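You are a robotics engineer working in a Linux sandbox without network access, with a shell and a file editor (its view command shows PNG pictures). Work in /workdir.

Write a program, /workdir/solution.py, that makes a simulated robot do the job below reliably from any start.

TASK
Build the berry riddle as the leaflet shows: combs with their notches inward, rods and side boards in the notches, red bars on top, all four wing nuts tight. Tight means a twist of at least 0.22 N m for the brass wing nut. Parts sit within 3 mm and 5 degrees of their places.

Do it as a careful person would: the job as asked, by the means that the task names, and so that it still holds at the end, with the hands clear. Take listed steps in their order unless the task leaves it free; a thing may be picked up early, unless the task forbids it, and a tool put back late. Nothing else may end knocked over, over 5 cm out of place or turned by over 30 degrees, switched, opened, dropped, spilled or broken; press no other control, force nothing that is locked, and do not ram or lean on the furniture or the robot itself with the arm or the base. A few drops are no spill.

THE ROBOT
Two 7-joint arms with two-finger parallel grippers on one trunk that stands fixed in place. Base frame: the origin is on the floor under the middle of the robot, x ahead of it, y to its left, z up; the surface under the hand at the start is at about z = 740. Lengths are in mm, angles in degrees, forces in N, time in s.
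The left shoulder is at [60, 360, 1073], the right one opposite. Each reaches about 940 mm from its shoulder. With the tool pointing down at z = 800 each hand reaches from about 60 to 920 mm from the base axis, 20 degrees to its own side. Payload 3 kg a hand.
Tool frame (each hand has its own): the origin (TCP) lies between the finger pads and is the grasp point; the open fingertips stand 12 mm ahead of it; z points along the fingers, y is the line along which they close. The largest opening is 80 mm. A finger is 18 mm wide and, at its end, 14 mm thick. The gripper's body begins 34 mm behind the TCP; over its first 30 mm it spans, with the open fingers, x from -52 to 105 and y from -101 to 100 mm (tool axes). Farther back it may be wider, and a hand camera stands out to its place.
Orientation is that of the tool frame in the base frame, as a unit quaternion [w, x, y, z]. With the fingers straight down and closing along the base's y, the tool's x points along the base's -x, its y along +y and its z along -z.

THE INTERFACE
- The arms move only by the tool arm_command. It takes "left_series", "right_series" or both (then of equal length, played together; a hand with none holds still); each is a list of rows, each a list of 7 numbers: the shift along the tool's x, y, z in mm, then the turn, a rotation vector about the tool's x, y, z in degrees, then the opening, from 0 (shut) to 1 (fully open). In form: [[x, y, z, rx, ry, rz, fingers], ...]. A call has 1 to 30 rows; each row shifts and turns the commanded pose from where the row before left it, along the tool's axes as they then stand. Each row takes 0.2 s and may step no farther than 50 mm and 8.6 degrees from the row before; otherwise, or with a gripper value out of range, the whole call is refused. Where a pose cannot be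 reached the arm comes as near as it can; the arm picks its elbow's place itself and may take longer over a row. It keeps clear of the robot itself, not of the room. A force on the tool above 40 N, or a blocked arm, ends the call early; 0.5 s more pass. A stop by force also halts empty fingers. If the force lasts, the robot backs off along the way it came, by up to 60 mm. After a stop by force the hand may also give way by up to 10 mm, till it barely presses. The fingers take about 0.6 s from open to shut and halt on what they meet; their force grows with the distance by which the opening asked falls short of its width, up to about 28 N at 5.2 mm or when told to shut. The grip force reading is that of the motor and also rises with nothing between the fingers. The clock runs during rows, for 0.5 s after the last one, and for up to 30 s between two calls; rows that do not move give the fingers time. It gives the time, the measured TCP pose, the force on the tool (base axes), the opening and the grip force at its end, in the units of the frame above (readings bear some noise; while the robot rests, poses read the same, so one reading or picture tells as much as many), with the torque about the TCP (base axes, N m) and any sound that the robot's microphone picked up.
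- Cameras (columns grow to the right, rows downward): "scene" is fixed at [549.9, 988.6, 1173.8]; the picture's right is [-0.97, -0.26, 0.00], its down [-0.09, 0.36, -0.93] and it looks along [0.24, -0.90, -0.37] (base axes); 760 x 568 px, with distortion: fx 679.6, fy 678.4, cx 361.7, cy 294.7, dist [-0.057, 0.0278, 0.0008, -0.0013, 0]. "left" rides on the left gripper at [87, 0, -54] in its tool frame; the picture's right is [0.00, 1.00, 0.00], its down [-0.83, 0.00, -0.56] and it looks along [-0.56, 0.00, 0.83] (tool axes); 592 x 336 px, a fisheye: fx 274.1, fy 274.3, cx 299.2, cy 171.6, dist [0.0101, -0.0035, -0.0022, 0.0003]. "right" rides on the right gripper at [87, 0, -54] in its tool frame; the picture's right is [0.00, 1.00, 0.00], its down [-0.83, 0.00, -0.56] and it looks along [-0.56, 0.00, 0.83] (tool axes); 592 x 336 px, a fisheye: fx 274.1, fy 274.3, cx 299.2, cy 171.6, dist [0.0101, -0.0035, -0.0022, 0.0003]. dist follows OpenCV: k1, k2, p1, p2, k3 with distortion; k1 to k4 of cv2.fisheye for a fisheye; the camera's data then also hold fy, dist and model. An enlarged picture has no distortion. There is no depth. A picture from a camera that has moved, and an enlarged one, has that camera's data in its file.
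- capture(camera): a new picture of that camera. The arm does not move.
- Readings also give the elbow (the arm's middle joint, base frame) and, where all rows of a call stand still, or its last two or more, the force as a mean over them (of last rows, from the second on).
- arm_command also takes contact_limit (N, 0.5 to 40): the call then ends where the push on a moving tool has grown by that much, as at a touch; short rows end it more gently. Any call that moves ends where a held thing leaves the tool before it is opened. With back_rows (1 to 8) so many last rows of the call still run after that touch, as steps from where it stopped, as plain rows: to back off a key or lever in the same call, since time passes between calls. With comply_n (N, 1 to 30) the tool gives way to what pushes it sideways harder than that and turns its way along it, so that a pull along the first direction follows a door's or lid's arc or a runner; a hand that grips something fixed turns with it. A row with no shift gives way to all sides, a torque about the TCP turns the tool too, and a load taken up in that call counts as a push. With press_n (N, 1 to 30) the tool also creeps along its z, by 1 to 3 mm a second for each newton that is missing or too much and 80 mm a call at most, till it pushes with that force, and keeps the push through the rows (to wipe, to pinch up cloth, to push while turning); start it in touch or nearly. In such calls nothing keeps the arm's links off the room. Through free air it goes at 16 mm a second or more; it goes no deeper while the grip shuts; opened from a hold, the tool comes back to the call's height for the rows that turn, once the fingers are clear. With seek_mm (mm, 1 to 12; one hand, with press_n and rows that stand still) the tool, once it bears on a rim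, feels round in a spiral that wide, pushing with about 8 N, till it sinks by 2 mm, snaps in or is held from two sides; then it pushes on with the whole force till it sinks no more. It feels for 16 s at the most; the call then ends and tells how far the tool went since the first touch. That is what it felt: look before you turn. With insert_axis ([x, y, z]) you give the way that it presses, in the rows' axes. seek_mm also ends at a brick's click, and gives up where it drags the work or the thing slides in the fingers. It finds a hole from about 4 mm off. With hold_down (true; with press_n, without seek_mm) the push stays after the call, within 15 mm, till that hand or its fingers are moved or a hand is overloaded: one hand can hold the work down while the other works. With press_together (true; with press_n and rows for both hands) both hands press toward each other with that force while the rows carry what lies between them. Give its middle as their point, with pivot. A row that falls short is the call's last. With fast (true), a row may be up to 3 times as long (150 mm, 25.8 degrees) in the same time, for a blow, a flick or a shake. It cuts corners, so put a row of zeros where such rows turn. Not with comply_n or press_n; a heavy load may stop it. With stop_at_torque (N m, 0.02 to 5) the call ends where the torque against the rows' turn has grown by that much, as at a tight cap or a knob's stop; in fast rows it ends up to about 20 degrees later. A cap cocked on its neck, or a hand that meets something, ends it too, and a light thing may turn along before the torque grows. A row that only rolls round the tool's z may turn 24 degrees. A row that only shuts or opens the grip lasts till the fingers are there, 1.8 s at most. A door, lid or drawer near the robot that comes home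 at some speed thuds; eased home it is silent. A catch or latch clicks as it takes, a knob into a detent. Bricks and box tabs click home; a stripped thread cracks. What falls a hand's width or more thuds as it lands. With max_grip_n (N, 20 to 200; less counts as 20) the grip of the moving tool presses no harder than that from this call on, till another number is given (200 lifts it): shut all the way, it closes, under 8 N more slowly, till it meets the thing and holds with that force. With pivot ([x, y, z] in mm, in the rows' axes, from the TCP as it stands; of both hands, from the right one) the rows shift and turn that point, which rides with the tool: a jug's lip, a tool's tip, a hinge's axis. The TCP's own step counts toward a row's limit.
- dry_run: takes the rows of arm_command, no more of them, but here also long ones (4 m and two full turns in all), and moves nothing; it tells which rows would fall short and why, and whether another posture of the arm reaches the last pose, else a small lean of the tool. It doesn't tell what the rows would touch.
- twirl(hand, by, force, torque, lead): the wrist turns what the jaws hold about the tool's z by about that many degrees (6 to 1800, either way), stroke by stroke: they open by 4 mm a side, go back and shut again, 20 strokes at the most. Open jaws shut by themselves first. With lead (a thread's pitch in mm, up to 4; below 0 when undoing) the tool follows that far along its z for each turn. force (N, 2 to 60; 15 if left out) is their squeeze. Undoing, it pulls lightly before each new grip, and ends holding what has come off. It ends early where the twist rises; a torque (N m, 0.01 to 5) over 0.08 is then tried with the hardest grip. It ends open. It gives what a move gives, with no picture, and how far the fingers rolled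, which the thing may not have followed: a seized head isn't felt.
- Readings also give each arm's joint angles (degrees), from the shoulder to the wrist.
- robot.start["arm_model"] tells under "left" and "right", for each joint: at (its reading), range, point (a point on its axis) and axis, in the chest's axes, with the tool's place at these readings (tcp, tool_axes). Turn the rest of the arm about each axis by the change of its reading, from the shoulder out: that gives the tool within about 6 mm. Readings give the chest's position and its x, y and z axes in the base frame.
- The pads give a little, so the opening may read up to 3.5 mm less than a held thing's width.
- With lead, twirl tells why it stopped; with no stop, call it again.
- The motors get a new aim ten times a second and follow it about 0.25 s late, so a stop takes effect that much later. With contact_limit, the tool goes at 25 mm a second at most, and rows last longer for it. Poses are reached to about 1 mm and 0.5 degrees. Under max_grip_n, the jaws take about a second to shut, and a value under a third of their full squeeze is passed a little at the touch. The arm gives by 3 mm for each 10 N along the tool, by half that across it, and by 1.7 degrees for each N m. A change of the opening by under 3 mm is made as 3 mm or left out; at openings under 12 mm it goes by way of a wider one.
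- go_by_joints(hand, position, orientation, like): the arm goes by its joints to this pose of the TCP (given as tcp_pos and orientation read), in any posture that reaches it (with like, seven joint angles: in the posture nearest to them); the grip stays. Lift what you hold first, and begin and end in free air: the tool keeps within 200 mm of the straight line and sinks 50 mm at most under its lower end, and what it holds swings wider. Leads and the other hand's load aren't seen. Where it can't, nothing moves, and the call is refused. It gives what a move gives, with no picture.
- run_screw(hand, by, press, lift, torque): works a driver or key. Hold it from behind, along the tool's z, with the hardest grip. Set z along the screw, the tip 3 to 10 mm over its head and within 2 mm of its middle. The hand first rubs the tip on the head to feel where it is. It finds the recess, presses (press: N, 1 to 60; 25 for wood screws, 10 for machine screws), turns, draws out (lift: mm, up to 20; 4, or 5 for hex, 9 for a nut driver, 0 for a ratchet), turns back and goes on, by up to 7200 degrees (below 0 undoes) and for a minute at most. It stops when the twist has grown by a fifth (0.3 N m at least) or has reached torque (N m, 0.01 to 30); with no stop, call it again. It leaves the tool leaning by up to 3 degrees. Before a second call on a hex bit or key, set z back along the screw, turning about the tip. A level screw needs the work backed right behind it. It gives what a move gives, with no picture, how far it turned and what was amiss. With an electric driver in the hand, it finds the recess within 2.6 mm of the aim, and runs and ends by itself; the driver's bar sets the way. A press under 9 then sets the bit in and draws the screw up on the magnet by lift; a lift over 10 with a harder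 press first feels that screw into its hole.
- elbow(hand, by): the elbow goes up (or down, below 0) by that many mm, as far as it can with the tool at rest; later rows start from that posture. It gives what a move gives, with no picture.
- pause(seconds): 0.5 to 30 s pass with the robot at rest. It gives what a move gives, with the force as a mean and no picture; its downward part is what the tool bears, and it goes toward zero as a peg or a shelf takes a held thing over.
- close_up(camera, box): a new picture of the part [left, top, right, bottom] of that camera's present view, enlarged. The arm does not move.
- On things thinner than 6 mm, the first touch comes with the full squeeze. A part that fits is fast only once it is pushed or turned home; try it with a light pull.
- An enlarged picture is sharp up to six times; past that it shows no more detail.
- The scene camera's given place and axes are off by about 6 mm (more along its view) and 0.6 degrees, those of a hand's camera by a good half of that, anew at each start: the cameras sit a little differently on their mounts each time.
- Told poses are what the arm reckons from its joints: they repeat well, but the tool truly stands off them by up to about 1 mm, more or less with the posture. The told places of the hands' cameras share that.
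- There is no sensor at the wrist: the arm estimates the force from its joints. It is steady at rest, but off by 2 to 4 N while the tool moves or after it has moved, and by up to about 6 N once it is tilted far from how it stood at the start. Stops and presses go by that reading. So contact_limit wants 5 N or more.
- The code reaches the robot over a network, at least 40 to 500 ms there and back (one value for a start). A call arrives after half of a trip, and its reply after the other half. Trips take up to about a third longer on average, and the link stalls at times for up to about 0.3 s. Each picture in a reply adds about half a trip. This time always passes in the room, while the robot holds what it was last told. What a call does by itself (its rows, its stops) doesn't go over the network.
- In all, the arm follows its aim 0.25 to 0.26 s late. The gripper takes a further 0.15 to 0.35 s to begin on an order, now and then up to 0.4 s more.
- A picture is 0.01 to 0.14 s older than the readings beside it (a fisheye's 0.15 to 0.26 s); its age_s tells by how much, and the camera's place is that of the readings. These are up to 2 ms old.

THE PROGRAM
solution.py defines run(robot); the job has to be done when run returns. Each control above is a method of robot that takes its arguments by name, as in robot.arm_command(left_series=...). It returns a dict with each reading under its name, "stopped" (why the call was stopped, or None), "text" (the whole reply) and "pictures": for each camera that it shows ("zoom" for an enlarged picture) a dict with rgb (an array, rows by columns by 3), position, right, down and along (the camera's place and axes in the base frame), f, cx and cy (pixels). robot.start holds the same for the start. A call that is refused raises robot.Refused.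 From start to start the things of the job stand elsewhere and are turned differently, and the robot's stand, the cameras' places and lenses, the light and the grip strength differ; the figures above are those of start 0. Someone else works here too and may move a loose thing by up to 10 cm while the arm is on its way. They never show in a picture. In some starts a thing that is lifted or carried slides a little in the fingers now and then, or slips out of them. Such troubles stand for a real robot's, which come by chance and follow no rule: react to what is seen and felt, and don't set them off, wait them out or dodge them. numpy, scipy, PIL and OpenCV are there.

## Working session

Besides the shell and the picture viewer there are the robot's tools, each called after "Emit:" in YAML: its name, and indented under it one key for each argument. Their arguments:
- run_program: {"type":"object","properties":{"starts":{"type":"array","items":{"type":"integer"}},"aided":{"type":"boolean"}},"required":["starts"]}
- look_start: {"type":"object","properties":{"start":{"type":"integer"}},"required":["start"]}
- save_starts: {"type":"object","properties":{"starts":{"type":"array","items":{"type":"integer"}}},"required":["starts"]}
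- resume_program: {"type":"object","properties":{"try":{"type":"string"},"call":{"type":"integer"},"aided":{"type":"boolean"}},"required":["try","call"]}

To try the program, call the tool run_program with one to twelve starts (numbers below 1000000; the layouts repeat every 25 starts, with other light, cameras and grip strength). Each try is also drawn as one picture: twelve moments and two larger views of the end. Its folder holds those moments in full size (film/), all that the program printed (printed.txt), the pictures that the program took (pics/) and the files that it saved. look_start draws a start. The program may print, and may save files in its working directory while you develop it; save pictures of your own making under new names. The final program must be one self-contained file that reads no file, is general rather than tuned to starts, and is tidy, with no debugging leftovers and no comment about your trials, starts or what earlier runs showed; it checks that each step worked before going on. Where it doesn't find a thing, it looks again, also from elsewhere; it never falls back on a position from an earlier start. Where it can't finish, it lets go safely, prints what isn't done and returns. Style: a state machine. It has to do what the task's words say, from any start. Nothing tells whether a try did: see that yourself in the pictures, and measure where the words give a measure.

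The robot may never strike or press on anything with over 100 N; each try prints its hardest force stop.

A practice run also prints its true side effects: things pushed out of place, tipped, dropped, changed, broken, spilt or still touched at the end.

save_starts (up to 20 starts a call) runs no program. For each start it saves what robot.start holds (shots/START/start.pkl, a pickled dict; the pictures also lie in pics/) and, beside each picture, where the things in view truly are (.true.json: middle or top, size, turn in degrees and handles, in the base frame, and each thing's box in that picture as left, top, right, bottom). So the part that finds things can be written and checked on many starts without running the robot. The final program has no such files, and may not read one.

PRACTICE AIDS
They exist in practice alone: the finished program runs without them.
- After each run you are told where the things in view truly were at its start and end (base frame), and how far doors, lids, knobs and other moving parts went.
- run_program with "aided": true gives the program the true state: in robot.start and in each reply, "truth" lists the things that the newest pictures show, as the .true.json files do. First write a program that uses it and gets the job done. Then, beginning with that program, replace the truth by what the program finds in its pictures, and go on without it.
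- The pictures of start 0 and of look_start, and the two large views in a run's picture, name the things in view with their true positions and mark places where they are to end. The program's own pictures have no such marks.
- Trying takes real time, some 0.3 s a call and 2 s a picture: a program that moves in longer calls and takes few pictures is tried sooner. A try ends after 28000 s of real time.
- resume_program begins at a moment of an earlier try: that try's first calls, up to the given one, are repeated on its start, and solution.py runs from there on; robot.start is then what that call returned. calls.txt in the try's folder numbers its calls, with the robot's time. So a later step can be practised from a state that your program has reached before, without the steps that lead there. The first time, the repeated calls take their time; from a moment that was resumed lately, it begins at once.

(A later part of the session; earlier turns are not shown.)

View /tmp/a.png

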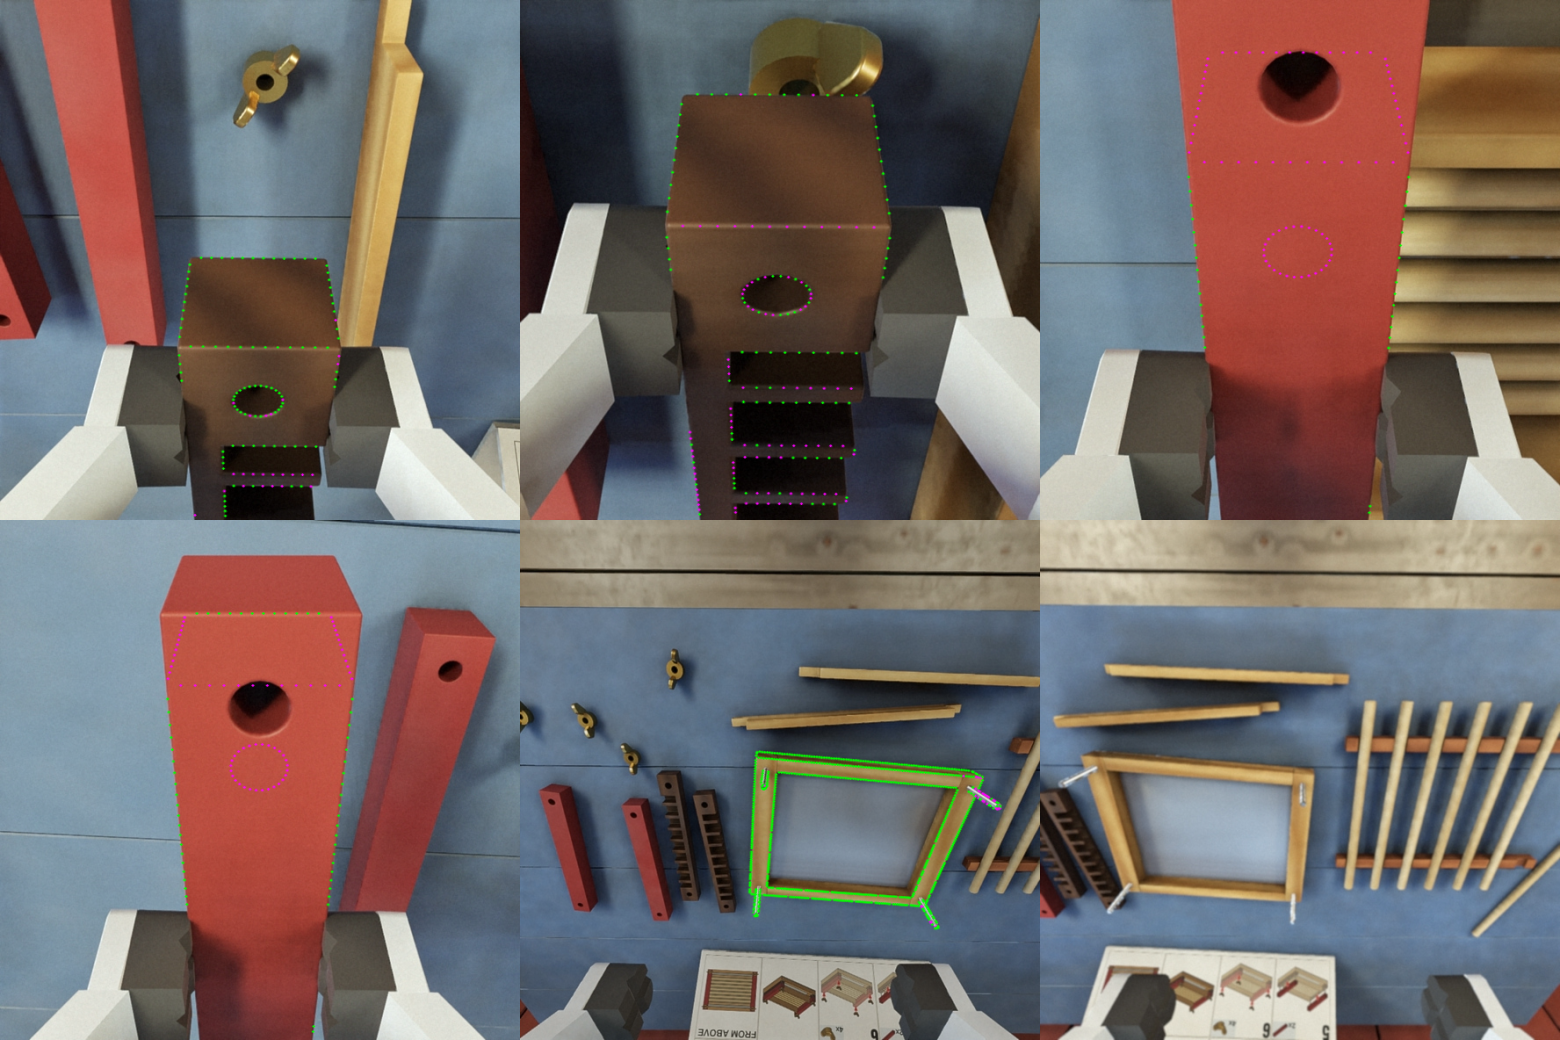

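```bash
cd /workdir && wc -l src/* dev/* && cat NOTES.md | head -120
```

```text
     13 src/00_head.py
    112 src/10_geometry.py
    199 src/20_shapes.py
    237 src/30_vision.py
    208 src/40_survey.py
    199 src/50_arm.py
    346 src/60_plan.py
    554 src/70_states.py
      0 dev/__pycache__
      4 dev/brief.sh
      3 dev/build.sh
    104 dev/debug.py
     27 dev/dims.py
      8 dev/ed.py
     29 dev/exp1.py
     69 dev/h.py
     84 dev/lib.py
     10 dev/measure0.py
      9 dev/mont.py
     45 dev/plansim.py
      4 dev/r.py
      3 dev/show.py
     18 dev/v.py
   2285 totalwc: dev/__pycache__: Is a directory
```

```bash
cd /workdir && cat src/00_head.py src/10_geometry.py src/20_shapes.py
```

```text
"""Builds the berry riddle."""
import dataclasses
import enum
import functools
import itertools
import math

import cv2
import numpy as np
from scipy import ndimage
from scipy.spatial.transform import Rotation


# ---------------------------------------------------------------- geometry

X, Y, Z = np.eye(3)


def frame(position=(0, 0, 0), turn=None):
    """A rigid pose as a 4 x 4 matrix."""
    pose = np.eye(4)
    pose[:3, 3] = position
    if turn is not None:
        pose[:3, :3] = turn
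    return pose


def rotation(vector):
    """The matrix of a rotation vector in degrees."""
    return cv2.Rodrigues(np.radians(np.array(vector, float)))[0]


def rotation_vector(turn):
    return Rotation.from_matrix(turn[:3, :3]).as_rotvec(degrees=True)


def shift(x=0.0, y=0.0, z=0.0):
    return frame((x, y, z))


def spin(x=0.0, y=0.0, z=0.0):
    return frame(turn=rotation((x, y, z)))


def offset(six):
    """A pose from three shifts and a rotation vector."""
    return frame(six[:3], rotation(six[3:]))


def difference(a, b):
    """Shift and rotation vector that lead from pose a to pose b, in the axes of a."""
    step = inverse(a) @ b
    return np.r_[step[:3, 3], rotation_vector(step)]


def inverse(pose):
    return frame(-pose[:3, :3].T @ pose[:3, 3], pose[:3, :3].T)


def apply(pose, points):
    return np.asarray(points, float) @ pose[:3, :3].T + pose[:3, 3]


def flat_pose(x, y, z, yaw):
    return frame((x, y, z), rotation((0, 0, yaw)))


def yaw_of(pose):
    return math.degrees(math.atan2(pose[1, 0], pose[0, 0]))


def tilt_of(pose):
    return math.degrees(math.acos(np.clip(pose[2, 2], -1, 1)))


def wrap(angle, period=360.0):
    return (angle + period / 2) % period - period / 2


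def unit(vector):
    vector = np.asarray(vector, float)
    return vector / np.maximum(np.linalg.norm(vector, axis=-1, keepdims=True), 1e-9)


def distance(a, b):
    """Distance between the origins of two poses."""
    return float(np.linalg.norm(a[:3, 3] - b[:3, 3]))


def box(x0, x1, y0, y1, z0, z1):
    return np.array([[min(x0, x1), min(y0, y1), min(z0, z1)], [max(x0, x1), max(y0, y1), max(z0, z1)]], float)


def corners(boxes):
    """The eight corners of a box, or of each of several."""
    boxes = np.reshape(boxes, (-1, 2, 3))
    return np.concatenate([boxes[:, ends, [0, 1, 2]] for ends in itertools.product((0, 1), repeat=3)])


def skin(boxes, spacing):
    """Points on the outer faces of a set of boxes."""
    points = []
    for low, high in boxes:
        lines = [np.linspace(a, b, 1 + math.ceil((b - a) / spacing)) for a, b in zip(low, high)]
        points.append(np.stack(np.meshgrid(*lines), -1).reshape(-1, 3))
    points = np.unique(np.concatenate(points).round(2), axis=0)
    return points[box_distance(points, boxes) > -0.1]


def rays_blocked(eye, points, boxes):
    """Which of the sight lines from the eye to the points pass through a box."""
    step = points - eye
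    step = 1 / np.where(np.abs(step) < 1e-9, 1e-9, step)[:, None]
    low, high = (boxes[:, 0] - eye) * step, (boxes[:, 1] - eye) * step
    enter, leave = np.minimum(low, high).max(2), np.maximum(low, high).min(2)
    return ((enter < leave) & (enter < 1) & (leave > 0)).any(1)


def box_distance(points, boxes):
    """Distance from each point to the nearest box, below zero inside one."""
    x, y, z = (np.maximum(boxes[:, 0, i, None] - points[:, i], points[:, i] - boxes[:, 1, i, None]) for i in range(3))
    outside = np.sqrt(np.maximum(x, 0) ** 2 + np.maximum(y, 0) ** 2 + np.maximum(z, 0) ** 2)
    return (outside + np.minimum(np.maximum(np.maximum(x, y), z), 0)).min(0)


# ---------------------------------------------------------------- the parts
# Each part's frame lies in the middle of its underside (a rod's on its axis), x along it, z up.

TABLE_Z, RACK_HEIGHT = 740.0, 12.0
BASE_TOP, STUD_TOP = 32.0, 90.0
STUD_X, STUD_Y, STUD_RADIUS = 118.0, 83.0, 3.0
STUD_PLACES = [(STUD_X * s, STUD_Y * t) for s in (-1, 1) for t in (-1, 1)]
COMB_HEIGHT, BAR_HEIGHT, HOLE_RADIUS = 20.0, 26.0, 4.0
NOTCH_FLOOR, NOTCH_BACK = 8.0, -6.0
ROD_NOTCHES = [17.0 * i for i in range(-3, 4)]
BOARD_NOTCHES = [-66.0, 66.0]
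ROD_NOTCH_HALF, BOARD_NOTCH_HALF = 6.5, 4.5
ROD_HALF, ROD_RADIUS = 123.5, 6.0
BOARD_HEIGHT, TENON_HEIGHT = 38.0, 12.0
HUB_RADIUS, HUB_HEIGHT, BORE_RADIUS = 8.25, 10.0, 3.3


class Shape:
    """The edges that a camera sees of a part, and the boxes that fill it."""

    def __init__(self, name, colour, spacing, creases=True):
        self.name, self.colour, self.spacing, self.creases = name, colour, spacing, creases
        self.edges = np.zeros((0, 4, 3))   # point, tangent and the normals of the two faces
        self.rounds = np.zeros((0, 7))     # point on a cylinder's axis, the axis, the radius
        self.boxes = np.zeros((0, 2, 3))
        self.cores = np.zeros((0, 2, 3))   # what hides the part's own edges

    def skin(self):
        return skin(self.boxes, 6.0)

    def along(self, a, b):
        a, b = np.array(a, float), np.array(b, float)
        count = max(2, round(np.linalg.norm(b - a) / self.spacing))
        return a + np.outer((np.arange(count) + 1) / (count + 1), b - a), unit(b - a)

    def add_edges(self, *columns):
        self.edges = np.concatenate([self.edges, np.stack(np.broadcast_arrays(*columns), axis=1)])

    def line(self, a, b, face, other_face):
        self.add_edges(*self.along(a, b), unit(face), unit(other_face))

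    def ring(self, centre, face, radius, inner=False, count=28):
        angle = np.linspace(0, 2 * np.pi, count, endpoint=False)
        u = unit(np.cross(face, Y + 0.1 * X))
        out = np.outer(np.cos(angle), u) + np.outer(np.sin(angle), np.cross(face, u))
        self.add_edges(centre + radius * out, np.cross(face, out), face, face if inner else out)

    def cylinder(self, a, b, radius):
        points, axis = self.along(a, b)
        self.rounds = np.concatenate([self.rounds, [[*p, *axis, radius] for p in points]])

    def solid(self, block, core=None):
        self.boxes = np.concatenate([self.boxes, [block]])
        core = block + [[0.35], [-0.35]] if core is None else core
        self.cores = np.concatenate([self.cores, [core]])

    def block_edges(self, block, skip=()):
        """The twelve edges of a box, but for those between the pairs of faces in skip."""
        for i, j, k in ((0, 1, 2), (0, 2, 1), (1, 2, 0)):
            for side_i in (0, 1):
                for side_j in (0, 1):
                    if "-+"[side_i] + "xyz"[i] + "-+"[side_j] + "xyz"[j] in skip:
                        continue
                    ends = block.copy()
                    ends[:, i], ends[:, j] = block[side_i, i], block[side_j, j]
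                    self.line(*ends, np.eye(3)[i] * (2 * side_i - 1), np.eye(3)[j] * (2 * side_j - 1))

    def outline(self, eye):
        """Points and tangents of the edges that face the eye, and for those on the outline the way out."""
        points, tangents, face, other = self.edges.transpose(1, 0, 2)
        sight = unit(eye - points)
        a, b = (face * sight).sum(1), (other * sight).sum(1)
        outward = (face + other) * (np.minimum(a, b) < 0)[:, None]
        keep = np.maximum(a, b) > 0.08 if self.creases else a * b < 0
        found = [(points[keep], tangents[keep], outward[keep])]
        centres, axes, radius = self.rounds[:, :3], self.rounds[:, 3:6], self.rounds[:, 6:]
        to_eye = eye - centres
        to_eye -= axes * (to_eye * axes).sum(1, keepdims=True)
        cos = np.minimum(radius / np.maximum(np.linalg.norm(to_eye, axis=1, keepdims=True), 1e-6), 1)
        for side in (-1, 1):
            out = unit(to_eye) * cos + side * np.cross(axes, unit(to_eye)) * np.sqrt(1 - cos ** 2)
            keep = cos[:, 0] < 0.7
            found.append(((centres + radius * out)[keep], axes[keep], out[keep]))
        points, tangents, outward = (np.concatenate(column) for column in zip(*found))
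        seen = ~rays_blocked(eye, points, self.cores)
        return points[seen], tangents[seen], outward[seen]


def make_studs(places, name="stud", colour=None, spacing=0.7):
    shape = Shape(name, colour, spacing)
    for x, y in places:
        shape.cylinder((x, y, BASE_TOP + 2), (x, y, STUD_TOP - 1), STUD_RADIUS)
        shape.ring((x, y, STUD_TOP), Z, 2.0, inner=True)
        shape.solid(box(x - 3, x + 3, y - 3, y + 3, BASE_TOP, STUD_TOP),
                    box(x - 1.8, x + 1.8, y - 1.8, y + 1.8, BASE_TOP, STUD_TOP - 1.5))
    return shape


def make_base():
    shape = make_studs(STUD_PLACES, "base", "wood", 3.0)
    shape.block_edges(box(-130, 130, -96, 96, 4, BASE_TOP))
    for s in (-1, 1):
        shape.solid(box(106 * s, 130 * s, -96, 96, 0, BASE_TOP))
        shape.solid(box(-107, 107, 82 * s, 96 * s, 0, BASE_TOP))
        shape.line((106 * s, -82, BASE_TOP), (106 * s, 82, BASE_TOP), Z, -s * X)
        shape.line((-106, 82 * s, BASE_TOP), (106, 82 * s, BASE_TOP), Z, -s * Y)
    shape.solid(box(-128, 128, -94, 94, 0, 3))
    return shape


def make_bar():
    shape = Shape("bar", "red", 2.0)
    shape.solid(box(-96, 96, -12, 12, 0, BAR_HEIGHT))
    shape.block_edges(shape.boxes[0])
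    for s in (-1, 1):
        shape.ring((STUD_Y * s, 0, BAR_HEIGHT), Z, HOLE_RADIUS, inner=True)
    return shape


def make_comb():
    """The notches open toward +y."""
    shape = Shape("comb", "brown", 2.0)
    top = COMB_HEIGHT
    shape.block_edges(box(-96, 96, -12, 12, 0, top), skip=("+y+z",))
    shape.solid(box(-96, 96, -12, 12, 0, NOTCH_FLOOR))
    shape.solid(box(-96, 96, -12, NOTCH_BACK, 0, top))
    notches = sorted([(x - ROD_NOTCH_HALF, x + ROD_NOTCH_HALF) for x in ROD_NOTCHES]
                     + [(x - BOARD_NOTCH_HALF, x + BOARD_NOTCH_HALF) for x in BOARD_NOTCHES])
    for a, b in notches:
        shape.line((a, NOTCH_BACK, top), (b, NOTCH_BACK, top), Z, Y)
        shape.line((a, 12, NOTCH_FLOOR), (b, 12, NOTCH_FLOOR), Z, Y)
        shape.line((a, NOTCH_BACK, top), (a, 12, top), Z, X)
        shape.line((b, NOTCH_BACK, top), (b, 12, top), Z, -X)
    for a, b in np.reshape([-96, *np.ravel(notches), 96], (-1, 2)):
        shape.solid(box(a, b, -12, 12, 0, top))
        shape.line((a, 12, top), (b, 12, top), Z, Y)
    for s in (-1, 1):
        shape.ring((STUD_Y * s, 0, top), Z, HOLE_RADIUS, inner=True)
    return shape


def make_rod():
    shape = Shape("rod", "wood", 1.5, creases=False)
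    shape.cylinder((1 - ROD_HALF, 0, 0), (ROD_HALF - 1, 0, 0), ROD_RADIUS)
    shape.solid(box(-ROD_HALF, ROD_HALF, -6, 6, -6, 6), box(-123, 123, -3.8, 3.8, -3.8, 3.8))
    for s in (-1, 1):
        shape.ring((ROD_HALF * s, 0, 0), s * X, ROD_RADIUS - 1.2, count=56)
    return shape


def make_board():
    shape = Shape("board", "wood", 1.5)
    profile = [(ROD_HALF, 0), (ROD_HALF, TENON_HEIGHT), (105.25, TENON_HEIGHT), (105.25, BOARD_HEIGHT)]
    profile += [(-x, z) for x, z in profile[::-1]]
    corners = np.array([(x, 0, z) for x, z in profile], float)
    faces = [unit(np.cross(Y, b - a)) for a, b in zip(corners, np.roll(corners, -1, 0))]
    for i, face in enumerate(faces):
        for s in (-1, 1):
            shape.line(corners[i] + 4 * s * Y, corners[(i + 1) % len(corners)] + 4 * s * Y, face, s * Y)
        if np.cross(faces[i - 1], face) @ Y < -0.5:
            for _ in range(3):
                shape.line(corners[i] - 4 * Y, corners[i] + 4 * Y, faces[i - 1], face)
    shape.solid(box(-ROD_HALF, ROD_HALF, -4, 4, 0, TENON_HEIGHT))
    shape.solid(box(-105.25, 105.25, -4, 4, 0, BOARD_HEIGHT))
    return shape


def make_nut():
    shape = Shape("nut", "brass", 1.0)
    shape.ring((0, 0, HUB_HEIGHT), Z, HUB_RADIUS)
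    shape.ring((0, 0, HUB_HEIGHT), Z, BORE_RADIUS, inner=True)
    shape.ring((0, 0, 0), -Z, HUB_RADIUS)
    shape.cylinder((0, 0, 0), (0, 0, HUB_HEIGHT), HUB_RADIUS)
    shape.solid(box(-8.2, 8.2, -8.2, 8.2, 0, HUB_HEIGHT), box(-5.6, 5.6, -5.6, 5.6, 0.3, HUB_HEIGHT - 0.3))
    for s in (-1, 1):
        wing = [(9, 3), (17.6, 13), (17.9, 16), (16.6, 19), (14, 20), (11, 20), (8.5, 18.5), (6, 11)]
        for (xa, za), (xb, zb) in zip(wing, wing[1:]):
            for t in (-1, 1):
                shape.line((xa * s, 1.8 * t, za), (xb * s, 1.8 * t, zb), ((zb - za) * s, 0, xa - xb), t * Y)
        shape.solid(box(6 * s, 18 * s, -2, 2, 3, 20), box(9 * s, 16 * s, -1.6, 1.6, 12, 18.3))
        shape.solid(box(6 * s, 12 * s, -2, 2, 3, 12), box(7 * s, 11.5 * s, -1.6, 1.6, 6.6, 12))
    return shape


def finger_boxes(gap):
    """In the tool's frame."""
    blocks = np.array([box(-9, 9, 0, 14.2, -7, 12.2), box(-9, 9, 6, 17.5, -11, -7), box(-9, 9, 8, 20.5, -15, -11),
                       box(-11, 11, 11, 27, -34, -15)]) + gap / 2 * Y
    return np.concatenate([blocks, blocks[:, ::-1] * -Y + blocks * (X + Z)])


# The gripper's body, the camera and the wrist, in the tool's frame.
HAND = np.array([box(-23, 23, -101, 101, -62, -34), box(-35, 35, -103, 103, -140, -62), box(-52, -20, -18, 18, -95, -46),
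                 box(30, 72, -6, 6, -95, -58), box(68, 106, -14, 14, -82, -36), box(-65, 65, -65, 65, -330, -140)])
BASE, BAR, COMB, ROD, BOARD, NUT = make_base(), make_bar(), make_comb(), make_rod(), make_board(), make_nut()
STUD = make_studs([(0, 0)])
```

```bash
cd /workdir && cat src/30_vision.py src/40_survey.py
```

```text
# ---------------------------------------------------------------- fitting shapes to pictures

TABLE_TINT = np.array([-2.8, -11.0])


class View:
    """An enlarged (pinhole) picture, with the correction of its camera's told place."""

    def __init__(self, picture, corrections, hand, screens=()):
        u, _, vt = np.linalg.svd(np.c_[picture["right"], picture["down"], picture["along"]])
        self.told = frame(picture["position"], u @ vt)
        self.corrections, self.hand, self.screens = corrections, hand, list(screens)
        self.f, self.centre = picture["f"], np.array([picture["cx"], picture["cy"]]) - 0.5
        self.rgb = np.ascontiguousarray(picture["rgb"], np.uint8)
        self.size = np.array(self.rgb.shape[1::-1])
        self.lab = cv2.cvtColor(cv2.GaussianBlur(self.rgb.astype(np.float32) / 255, (0, 0), 0.7), cv2.COLOR_RGB2Lab)

    @property
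    def pose(self):
        return self.told @ self.corrections[self.hand]

    def colours(self):
        """The pixels of each of the colours on the table, balanced by the table's own blue."""
        light, tint = self.lab[..., 0], self.lab[..., 1:]
        blue = (tint[..., 0] < 3) & (tint[..., 1] < 1) & (light > 15)
        if blue.mean() > 0.1:
            cast = np.median(tint[blue], axis=0) - TABLE_TINT
            tint = tint - cast * np.minimum(light / np.median(light[blue]), 1)[..., None] * 0.8
        a, b = tint[..., 0], tint[..., 1]
        hue, chroma = np.degrees(np.arctan2(b, a)), np.hypot(a, b)
        return {"table": (b < -1.5) & (a < 5),
                "brass": (b > 3) & (hue > 60),
                "wood": (hue > 66) & (hue < 112) & (chroma > 15),
                "brown": (hue > 20) & (hue < 75) & (a > 1.5) & (chroma < 28) & (light < 58),
                "red": (np.abs(hue) < 43) & (a > 20),
                "bright": (chroma > 13) & (b > 3),
                "white": (chroma < 20) & (b > 0) & (light > 55)}

    def project(self, points, camera=None):
        """Pixels and depths of points."""
        local = apply(inverse(self.pose if camera is None else camera), points)
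        depth = np.maximum(local[:, 2], 1e-3)
        return self.centre + self.f * local[:, :2] / depth[:, None], local[:, 2]

    def sees(self, points, others=(), border=4):
        pixels, depth = self.project(points)
        seen = (depth > 12) & ((pixels > border) & (pixels < self.size - 1 - border)).all(1)
        for boxes, pose in [*others, *self.screens]:
            if seen.any():
                back = inverse(pose)
                eye, local = apply(back, self.pose[:3, 3]), apply(back, points[seen])
                if rays_blocked(eye, local, np.array([[boxes[:, 0].min(0), boxes[:, 1].max(0)]])).any():
                    seen[seen] = ~rays_blocked(eye, local, boxes)
        return seen


def sample(image, pixels):
    flat = pixels.reshape(len(pixels), -1, 2).astype(np.float32)
    values = cv2.remap(image, flat, None, cv2.INTER_LINEAR, borderMode=cv2.BORDER_REPLICATE)
    return values.reshape(pixels.shape[:-1] + image.shape[2:])


class Scan:
    """How strong the picture's edges are across each visible edge point of a shape."""

    def __init__(self, view, shape, pose, others):
        self.view, self.shape = view, shape
        points, tangents, outward = shape.outline(apply(inverse(pose), view.pose[:3, 3]))
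        seen = view.sees(apply(pose, points), others)
        points, tangents, outward = points[seen], tangents[seen], outward[seen]
        pixels, _ = view.project(apply(pose, points))
        along = view.project(apply(pose, points + 0.1 * tangents))[0] - pixels
        away = view.project(apply(pose, points + 0.1 * outward))[0] - pixels
        normals = unit(along)[:, ::-1] * [1, -1]
        normals *= np.where((normals * away).sum(1) < 0, -1, 1)[:, None]
        cells = np.c_[pixels // 2.5, np.round(np.abs(normals[:, 0]) * 2)]
        keep = np.unique(cells, axis=0, return_index=True)[1] if len(cells) else np.zeros(0, int)
        rim = keep[outward[keep].any(1)]
        if len(rim):  # A crease that runs right beside the outline cannot be told from it.
            apart = pixels[keep, None] - pixels[rim]
            beside = ((np.abs((apart * normals[rim]).sum(2)) < 3) & (np.linalg.norm(apart, axis=2) < 25)
                      & (np.abs(normals[keep] @ normals[rim].T) > 0.99))
            keep = keep[outward[keep].any(1) | ~beside.any(1)]
        self.points, self.pixels, self.normals = points[keep], pixels[keep], normals[keep]
        self.on_outline = outward[keep].any(1)

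    def moved(self, pose, camera=None):
        """How far each point lies across its edge, in pixels, with the shape at this pose."""
        return ((self.view.project(apply(pose, self.points), camera)[0] - self.pixels) * self.normals).sum(1)

    def slopes(self, pose):
        return np.stack([(self.moved(pose @ offset(step)) - self.moved(pose)) / 0.02 for step in 0.02 * np.eye(6)], 1)

    def strengths(self, reach):
        """Colour change at each whole pixel from -reach to reach across the edges."""
        across = np.arange(-reach - 1, reach + 2)[None, :, None, None] * self.normals[:, None, None]
        along = np.array([-1.5, 0, 1.5])[None, None, :, None] * (self.normals[:, ::-1] * [1, -1])[:, None, None]
        colours = sample(self.view.lab, self.pixels[:, None, None] + across + along).mean(2)
        return np.linalg.norm((colours[:, 2:] - colours[:, :-2]) * [0.6, 1, 1], axis=2)

    def trust(self, reach):
        """An edge of the outline counts for little unless the part's colour lies within it."""
        if self.shape is BASE or not self.shape.colour:
            return np.ones((len(self.pixels), 2 * reach + 1), np.float32)
        within = self.pixels[:, None] + (np.arange(-reach, reach + 1) - 2.0)[None, :, None] * self.normals[:, None]
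        share = sample(self.view.colours[self.shape.colour].view(np.uint8) * 255, within) / 255
        return np.where(self.on_outline[:, None], 0.25 + 0.75 * share, 1.0).astype(np.float32)

    def peaks(self, reach):
        """The place and the weight of the likeliest edge within reach of each point."""
        strength = self.strengths(reach + 1)
        left, middle, right = strength[:, :-2], strength[:, 1:-1], strength[:, 2:]
        place = np.arange(-reach, reach + 1) + 0.5 * (right - left) / np.maximum(2 * middle - left - right, 1e-3)
        clear = ((middle >= left) & (middle > right) & (middle > 1.5)) * middle ** 2 / (middle ** 2 + 25) * self.trust(reach)
        best = np.argmax(clear * np.sqrt(middle) * np.exp(-np.clip(place / reach, -9, 9) ** 2), axis=1)
        rows = np.arange(len(best))
        return np.clip(place[rows, best], -reach - 1, reach + 1), clear[rows, best]


@dataclasses.dataclass
class Fit:
    pose: np.ndarray
    support: float = 0.0   # the share of the visible edge points that the pictures bear out
    points: int = 0        # and their number


def scans_of(views, shape, pose, others):
    return [scan for scan in (Scan(view, shape, pose, others) for view in views) if len(scan.points)]


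def search(views, shape, pose, reach, others=()):
    """The pose within reach (mm and degrees, in the shape's axes) whose edges lie best on the pictures'."""
    scans = scans_of(views, shape, pose, others)
    if not scans:
        return pose
    slopes = [scan.slopes(pose) * reach for scan in scans]
    half = int(np.clip(np.percentile(np.abs(np.concatenate(slopes)).sum(1), 90), 5, 70))
    strength = np.concatenate([scan.strengths(half) for scan in scans])
    strength *= strength >= ndimage.maximum_filter1d(strength, 3, axis=1)
    strength = strength ** 2 / (strength ** 2 + 64) * np.concatenate([scan.trust(half) for scan in scans])
    slopes, random = np.concatenate(slopes), np.random.default_rng(0)
    # The few points that tell of some direction (the ends of a rod, say) count for more.
    weights = (slopes @ np.linalg.inv(slopes.T @ slopes + 100 * np.eye(6)) * slopes).sum(1)
    weights = np.minimum(weights / max(weights.mean(), 1e-9), 12) + 0.5
    chance = np.minimum(300 * weights / weights.sum(), 1)
    thin = random.random(len(chance)) < chance
    strength, slopes, weights = strength[thin], slopes[thin].astype(np.float32), (weights / chance)[thin]
    rows, weights = np.arange(len(slopes), dtype=np.int32) * (2 * half + 1), np.float32(weights / weights.sum())
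    trials = random.uniform(-1, 1, (2500, 6))
    trials[0] = 0
    for width in (0.12, 0.06, 0.03, 0.015):
        blur = np.maximum(0.9, 0.7 * width * np.linalg.norm(slopes, axis=1))[:, None]
        score = strength.copy()
        for step in range(1, min(half, int(2 * np.percentile(blur, 90)) + 1) + 1):
            fade = np.exp(-0.5 * (step / blur) ** 2)
            score[:, step:] = np.maximum(score[:, step:], strength[:, :-step] * fade)
            score[:, :-step] = np.maximum(score[:, :-step], strength[:, step:] * fade)
        score[:, [0, -1]] = score.mean(1, keepdims=True)
        places = np.clip(trials.astype(np.float32) @ slopes.T + half + 0.5, 0, 2 * half).astype(np.int32)
        total = score.ravel()[places + rows] @ weights - 0.004 * (trials ** 2 * (np.array(reach) > 0)).sum(1)
        best = trials[np.argsort(-total)[:30]]
        leaps = np.repeat(best[:5], 100, 0)
        leaps[np.arange(500), random.integers(0, 6, 500) * (np.arange(500) % 2)] = random.uniform(-1, 1, 500)
        trials = np.concatenate([best, leaps, np.repeat(best, 30, 0) + random.normal(0, width, (900, 6))])
    return pose @ offset(best[0] * reach)


def robust(misses, scale):
    return 1 / (1 + (misses / scale) ** 2) ** 2


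def refine(views, shape, pose, prior, sigma, others=()):
    """Least squares on the nearest edges; sigma tells how far the pose may stray from the prior.

    A seventh unknown takes up the fraction of a pixel by which blur widens or narrows the outline.
    """
    stiffness = 1 / np.maximum(np.r_[sigma, 0.5], 1e-4) ** 2
    result = Fit(pose)
    for reach, scale in ((4, 2.5), (3, 1.5), (2, 1.0)):
        scans = scans_of(views, shape, pose, others)
        if not scans:
            return Fit(pose)
        slopes = np.concatenate([np.c_[scan.slopes(pose), scan.on_outline] for scan in scans])
        places, weights = (np.concatenate(column) for column in zip(*(scan.peaks(reach) for scan in scans)))
        strayed, step = np.r_[-difference(pose, prior), 0], np.zeros(7)
        for _ in range(5):
            weighted = slopes.T * weights * robust(places - slopes @ step, scale)
            step = np.linalg.solve(weighted @ slopes + np.diag(stiffness), weighted @ places - stiffness * strayed)
        pose = pose @ offset(step[:6])
        hits = (np.abs(places - slopes @ step) < 1.2) & (weights > 0.2)
        result = Fit(pose, float(hits.mean()), int(hits.sum()))
    return result


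def fit(views, shape, guess, reach, sigma=None, others=()):
    """Refines the guess, and the best pose that a search round it gives; the better of the two."""
    reach = np.array(reach, float)
    near, far = (refine(views, shape, pose, guess, reach if sigma is None else sigma, others)
                 for pose in (guess, search(views, shape, guess, reach, others)))
    return near if near.support > far.support and near.points > 0.8 * far.points else far


def calibrate_camera(views, shape, start, fits):
    """Finds how a hand's camera truly sits, from a thing on the table seen with the hand turned several ways.

    The unknowns are the camera's correction, the thing's place and a small error of the arm in each view.
    It gives the thing's pose and the largest of those errors.
    """
    corrections, hand = views[0].corrections, views[0].hand
    sigma = np.r_[[5] * 3, [0.7] * 3, 100, 100, 0.5, 100, ([0.25] * 3 + [0.03] * 3) * len(views)]
    values = np.r_[difference(np.eye(4), corrections[hand]), np.zeros(len(sigma) - 6)]

    def poses(values, index):
        return (shift(*values[6:9]) @ start @ spin(z=values[9]),
                views[index].told @ offset(values[10 + 6 * index:][:6]) @ offset(values[:6]))

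    in_camera = [inverse(view.pose) @ found.pose for view, found in zip(views, fits)]
    for reach, scales in ((3, (30, 10, 4, 2)), (3, (2, 1.5)), (2, (1, 1))):
        scans = [Scan(view, shape, view.pose @ pose, ()) for view, pose in zip(views, in_camera)]
        peaks = [scan.peaks(reach) for scan in scans]
        for scale in scales:
            information, pull = np.diag(1 / sigma ** 2), -values / sigma ** 2
            for index, (scan, (places, weights)) in enumerate(zip(scans, peaks)):
                now = scan.moved(*poses(values, index))
                used = np.r_[:10, 10 + 6 * index + np.arange(6)]
                slopes = np.stack([(scan.moved(*poses(values + step, index)) - now) / 0.01
                                   for step in 0.01 * np.eye(len(values))[used]], 1)
                weighted = slopes.T * weights * robust(places - now, scale)
                information[np.ix_(used, used)] += weighted @ slopes
                pull[used] += weighted @ (places - now)
            values = values + np.linalg.solve(information, pull)
        in_camera = [inverse(camera) @ pose for pose, camera in (poses(values, index) for index in range(len(views)))]
    corrections[hand] = offset(values[:6])
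    return poses(values, 0)[0], np.abs(values[10:].reshape(-1, 6)[:, :3]).max()


# ---------------------------------------------------------------- finding the parts on the table

CELL = 2.0
GRID = np.stack(np.meshgrid(np.arange(440, 1100, CELL), np.arange(-760, 760, CELL), [TABLE_Z], indexing="ij"), -1)[:, :, 0]
CLUTTER_HEIGHT = 16.0

# The height of the top, and the rectangles (weight, length, width) that add up to that top and to its surround.
LOOKS = {
    BASE: (32, [(1, 258, 190), (-1, 216, 168)], [(1, 300, 232), (-1, 272, 204), (1, 190, 130)]),
    BAR: (26, [(1, 190, 22)], [(1, 222, 46), (-1, 198, 30)]),
    COMB: (20, [(1, 190, 22)], [(1, 222, 46), (-1, 198, 30)]),
    BOARD: (26, [(1, 214, 6)], [(1, 286, 50), (-1, 254, 26)]),
    ROD: (14, [(1, 238, 6)], [(1, 282, 38), (-1, 254, 18)]),
    NUT: (12, [(1, 30, 6), (1, 14, 14)], [(1, 58, 42), (-1, 46, 26)]),
}
SEARCH_REACH = {BASE: [12, 12, 4, 0.7, 0.7, 3], BAR: [14, 10, 0, 0, 0, 3], COMB: [14, 10, 0, 0, 0, 3],
                BOARD: [20, 14, 0, 0, 0, 3], ROD: [12, 7, 7, 0, 2, 2], NUT: [6, 6, 0, 0, 0, 25]}


class Part:
    def __init__(self, shape, pose):
        self.shape, self.pose = shape, pose

    @property
    def solid(self):
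        return self.shape.boxes, self.pose

    @property
    def points(self):
        return apply(self.pose, self.shape.skin)


def joined(parts):
    """Parts that sit squarely on the first of them, as one shape in its frame."""
    shape = Shape("riddle", None, 0)
    for part in parts:
        place = inverse(parts[0].pose) @ part.pose
        place[:3, :3] = place[:3, :3].round()
        edges, rounds = part.shape.edges[::2 if part.shape is BASE else 3] @ place[:3, :3].T, part.shape.rounds[::6]
        shape.add_edges(edges[:, 0] + place[:3, 3], *edges[:, 1:].transpose(1, 0, 2))
        shape.rounds = np.r_[shape.rounds, np.c_[apply(place, rounds[:, :3]), rounds[:, 3:6] @ place[:3, :3].T, rounds[:, 6]]]
        shape.cores = np.r_[shape.cores, np.sort(apply(place, part.shape.cores), axis=1)]
    return shape


def cells(points):
    """Where points lie on the grid."""
    index = np.round((points[..., :2] - GRID[0, 0, :2]) / CELL).astype(int)
    return tuple(np.clip(index, 0, np.array(GRID.shape[:2]) - 1).T)


def laid_level(shape, pose):
    """The pose lying level on the table, or a rod's on the rack; None where it is far from that."""
    heights = TABLE_Z + ROD_RADIUS + np.array([0, RACK_HEIGHT]) if shape is ROD else [TABLE_Z]
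    z = min(heights, key=lambda height: abs(height - pose[2, 3]))
    level = abs(pose[2, 0]) < 0.03 if shape is ROD else tilt_of(pose) < 5
    return flat_pose(*pose[:2, 3], z, yaw_of(pose)) if level and abs(z - pose[2, 3]) < 3 else None


def upright(shape, pose):
    """A rod's pose without its roll."""
    if shape is not ROD:
        return pose
    across = unit(np.cross(Z, pose[:3, 0]))
    return frame(pose[:3, 3], np.c_[pose[:3, 0], across, np.cross(pose[:3, 0], across)])


def locate(views, shape, guess, reach, others):
    """Fits a part that lies somewhere; one picture tells little of its height, so it is taken to lie level if it may."""
    found = fit(views, shape, guess, reach, others=others)
    level = laid_level(shape, found.pose)
    if level is not None:
        laid = refine(views, shape, level, level, [reach[0], reach[1], 0.03, 0, 0, reach[5]], others)
        if laid.support > found.support - 0.12:
            return laid
    return Fit(upright(shape, found.pose), found.support, found.points)


def from_above(view, image, height=0.0):
    """An image of the view, laid on the grid at a height over the table."""
    pixels, depth = view.project(GRID.reshape(-1, 3) + height * Z)
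    pixels[depth < 20] = -9
    return cv2.remap(image.astype(np.float32), pixels.reshape(*GRID.shape[:2], 2).astype(np.float32), None, cv2.INTER_LINEAR)


def cover(view, solids, margin):
    """The pixels that these solids cover."""
    mask = np.zeros(view.rgb.shape[:2], np.uint8)
    for boxes, pose in solids:
        for block in boxes:
            pixels, depth = view.project(apply(pose, corners(block + [[-margin], [margin]])))
            if depth.min() > 5:
                cv2.fillConvexPoly(mask, cv2.convexHull(np.clip(pixels, -9999, 9999).round().astype(np.int32)), 1)
    return mask > 0


def colour_share(views, colour, solid, others):
    """How much of what the views would show of a solid has a colour; None where they show too little of it."""
    hits = total = 0
    for view in views:
        boxes, pose = solid
        mask = cover(view, [(boxes[boxes[:, 1, 2] > 3], pose)], -0.5) & ~cover(view, others + view.screens, 0.5)
        hits, total = hits + view.colours[colour][mask].sum(), total + mask.sum()
    return hits / total if total > 60 else None


def hull(mask):
    filled = np.zeros(mask.shape, np.uint8)
    if mask.any():
        cv2.fillConvexPoly(filled, cv2.convexHull(cv2.findNonZero(mask.astype(np.uint8))), 1)
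    return filled > 0


def patches_of(mask, least):
    """The connected patches of at least so many cells."""
    labels, _ = ndimage.label(mask)
    return [labels == label for label in 1 + np.flatnonzero(np.bincount(labels.ravel())[1:] >= least)]


class Survey:
    """What a set of views from above tells of the table."""

    def __init__(self, views):
        self.views = views
        self.bare = np.any([from_above(view, view.colours["table"]) > 0.5 for view in views], axis=0)
        white = np.any([from_above(view, view.colours["white"] & ~cover(view, view.screens, 4)) > 0.5 for view in views], axis=0)
        nothing = np.zeros_like(self.bare)
        blue = ndimage.binary_closing(ndimage.binary_opening(self.bare, iterations=2), iterations=3)
        self.table = hull(max(patches_of(blue, 500), key=np.sum, default=nothing))
        self.inner = ndimage.binary_erosion(self.table, iterations=5)
        white = ndimage.binary_opening(white & ~self.bare & ndimage.binary_dilation(self.table, iterations=15), iterations=2)
        self.leaflet = hull(max(patches_of(white, 300), key=lambda patch: GRID[patch, 0].mean(), default=nothing))

    def clutter(self, known):
        """The cells on which something stands that is none of the known parts: the rods' rack, say."""
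        solids = [part.solid for part in known]
        strange = np.any([from_above(view, view.colours["bright"] & ~cover(view, solids + view.screens, 3.0), CLUTTER_HEIGHT) > 0.5
                          for view in self.views], axis=0)
        strange = ndimage.binary_opening(strange & self.inner & ~self.bare & ~self.leaflet, np.ones((4, 4)))
        return ndimage.binary_closing(strange, np.ones((13, 13)))

    def candidates(self, view, shape, known):
        """Places where one view shows a patch of the shape's size and colour, as (score, pose)."""
        height, inside, around = LOOKS[shape]
        valid = from_above(view, ~cover(view, view.screens + [part.solid for part in known], 1.0), height)
        valid *= from_above(view, np.ones(view.rgb.shape[:2]), height) > 0.99
        shown = from_above(view, view.colours[shape.colour], height) * valid * (self.table & ~self.leaflet)
        patches = ndimage.binary_opening(shown > 0.5, np.ones((3, 3))) | (shape is BOARD) & (shown > 0.5)
        area = sum(weight * length * width for weight, length, width in inside) / CELL ** 2
        if patches.sum() < 0.3 * area:
            return []
        centre, radius = cv2.minEnclosingCircle(cv2.findNonZero(patches.astype(np.uint8)))
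        half, both, found = int(radius) + 20, np.dstack([shown, valid]), []
        for yaw in np.arange(0, 180, 15.0 if shape is NUT else 2.5 if shape in (ROD, BOARD) else 4.0):
            c, s = math.cos(math.radians(yaw)), math.sin(math.radians(yaw))
            turn = np.array([[s, c], [c, -s]])
            to_grid = np.c_[turn, centre - turn @ [half, half]]
            turned = cv2.warpAffine(both, to_grid, (2 * half, 2 * half), flags=cv2.INTER_LINEAR | cv2.WARP_INVERSE_MAP)
            top, rim = (sum(weight * cv2.boxFilter(turned, -1, (int(length / CELL), int(width / CELL)), normalize=False)
                            for weight, length, width in rectangles) for rectangles in (inside, around))
            score = top[..., 0] / (0.5 * np.maximum(top[..., 1], 0.5 * area) + 0.5 * area)
            score -= (4 if shape is NUT else 1) * (rim[..., 0] + 2) / (rim[..., 1] + 2)
            for row, column in np.argwhere((score > 0.4) & (score >= cv2.dilate(score, np.ones((9, 21))))):
                j, i = to_grid @ [column, row, 1]
                z = TABLE_Z + (12 if shape is ROD else 0)
                found.append((score[row, column], flat_pose(*(GRID[0, 0, :2] + CELL * np.array([i, j])), z, yaw)))
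        return found

    def match(self, shape, guess, known):
        """The shape fitted near a guess, and a score for it."""
        others = [part.solid for part in known]
        ways = (0, 180) if shape is COMB else (0,)
        best = max((locate(self.views, shape, guess @ spin(z=way), SEARCH_REACH[shape], others) for way in ways),
                   key=lambda found: found.support)
        share = colour_share(self.views, shape.colour, (shape.cores, best.pose), others) or 0.0
        return best.support * min(1.0, share / 0.6) * self.inner[cells(best.pose[:3, 3])], best.pose

    def find(self, wanted, known):
        """Finds so many more parts of each shape, besides the known ones."""
        found = []
        for group in ((BASE,), (BAR,), (COMB,), (BOARD, ROD), (NUT,)):
            shapes = [shape for shape in group if wanted.get(shape)]
            matches = []
            for shape in shapes:
                tried = []
                places = [place for view in self.views for place in self.candidates(view, shape, known + found)]
                for _, guess in sorted(places, key=lambda place: -place[0]):
                    if len(tried) < 4 + sum(2 * wanted[s] for s in shapes) and not any(alike(guess, pose) for pose in tried):
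                        tried.append(guess)
                        matches.append((*self.match(shape, guess, known + found), shape))
            for score, pose, shape in sorted(matches, key=lambda match: -match[0]):
                part = Part(shape, pose)
                if (score > 0.5 and sum(other.shape is shape for other in found) < wanted[shape]
                        and not any(overlap(part, other) for other in known + found)):
                    found.append(part)
        return found


def alike(a, b):
    along, across = np.abs(difference(a, b)[:2])
    return along < 25 and across < 14 and (abs(wrap(yaw_of(a) - yaw_of(b), 180)) < 9 or along < 10)


def overlap(a, b):
    """Whether two parts would fill the same room."""
    if (a.shape is b.shape or {a.shape, b.shape} == {ROD, BOARD}) and alike(a.pose, b.pose):
        return True
    return (box_distance(apply(inverse(b.pose) @ a.pose, a.shape.skin), b.shape.boxes) < -2.5).mean() > 0.04
```

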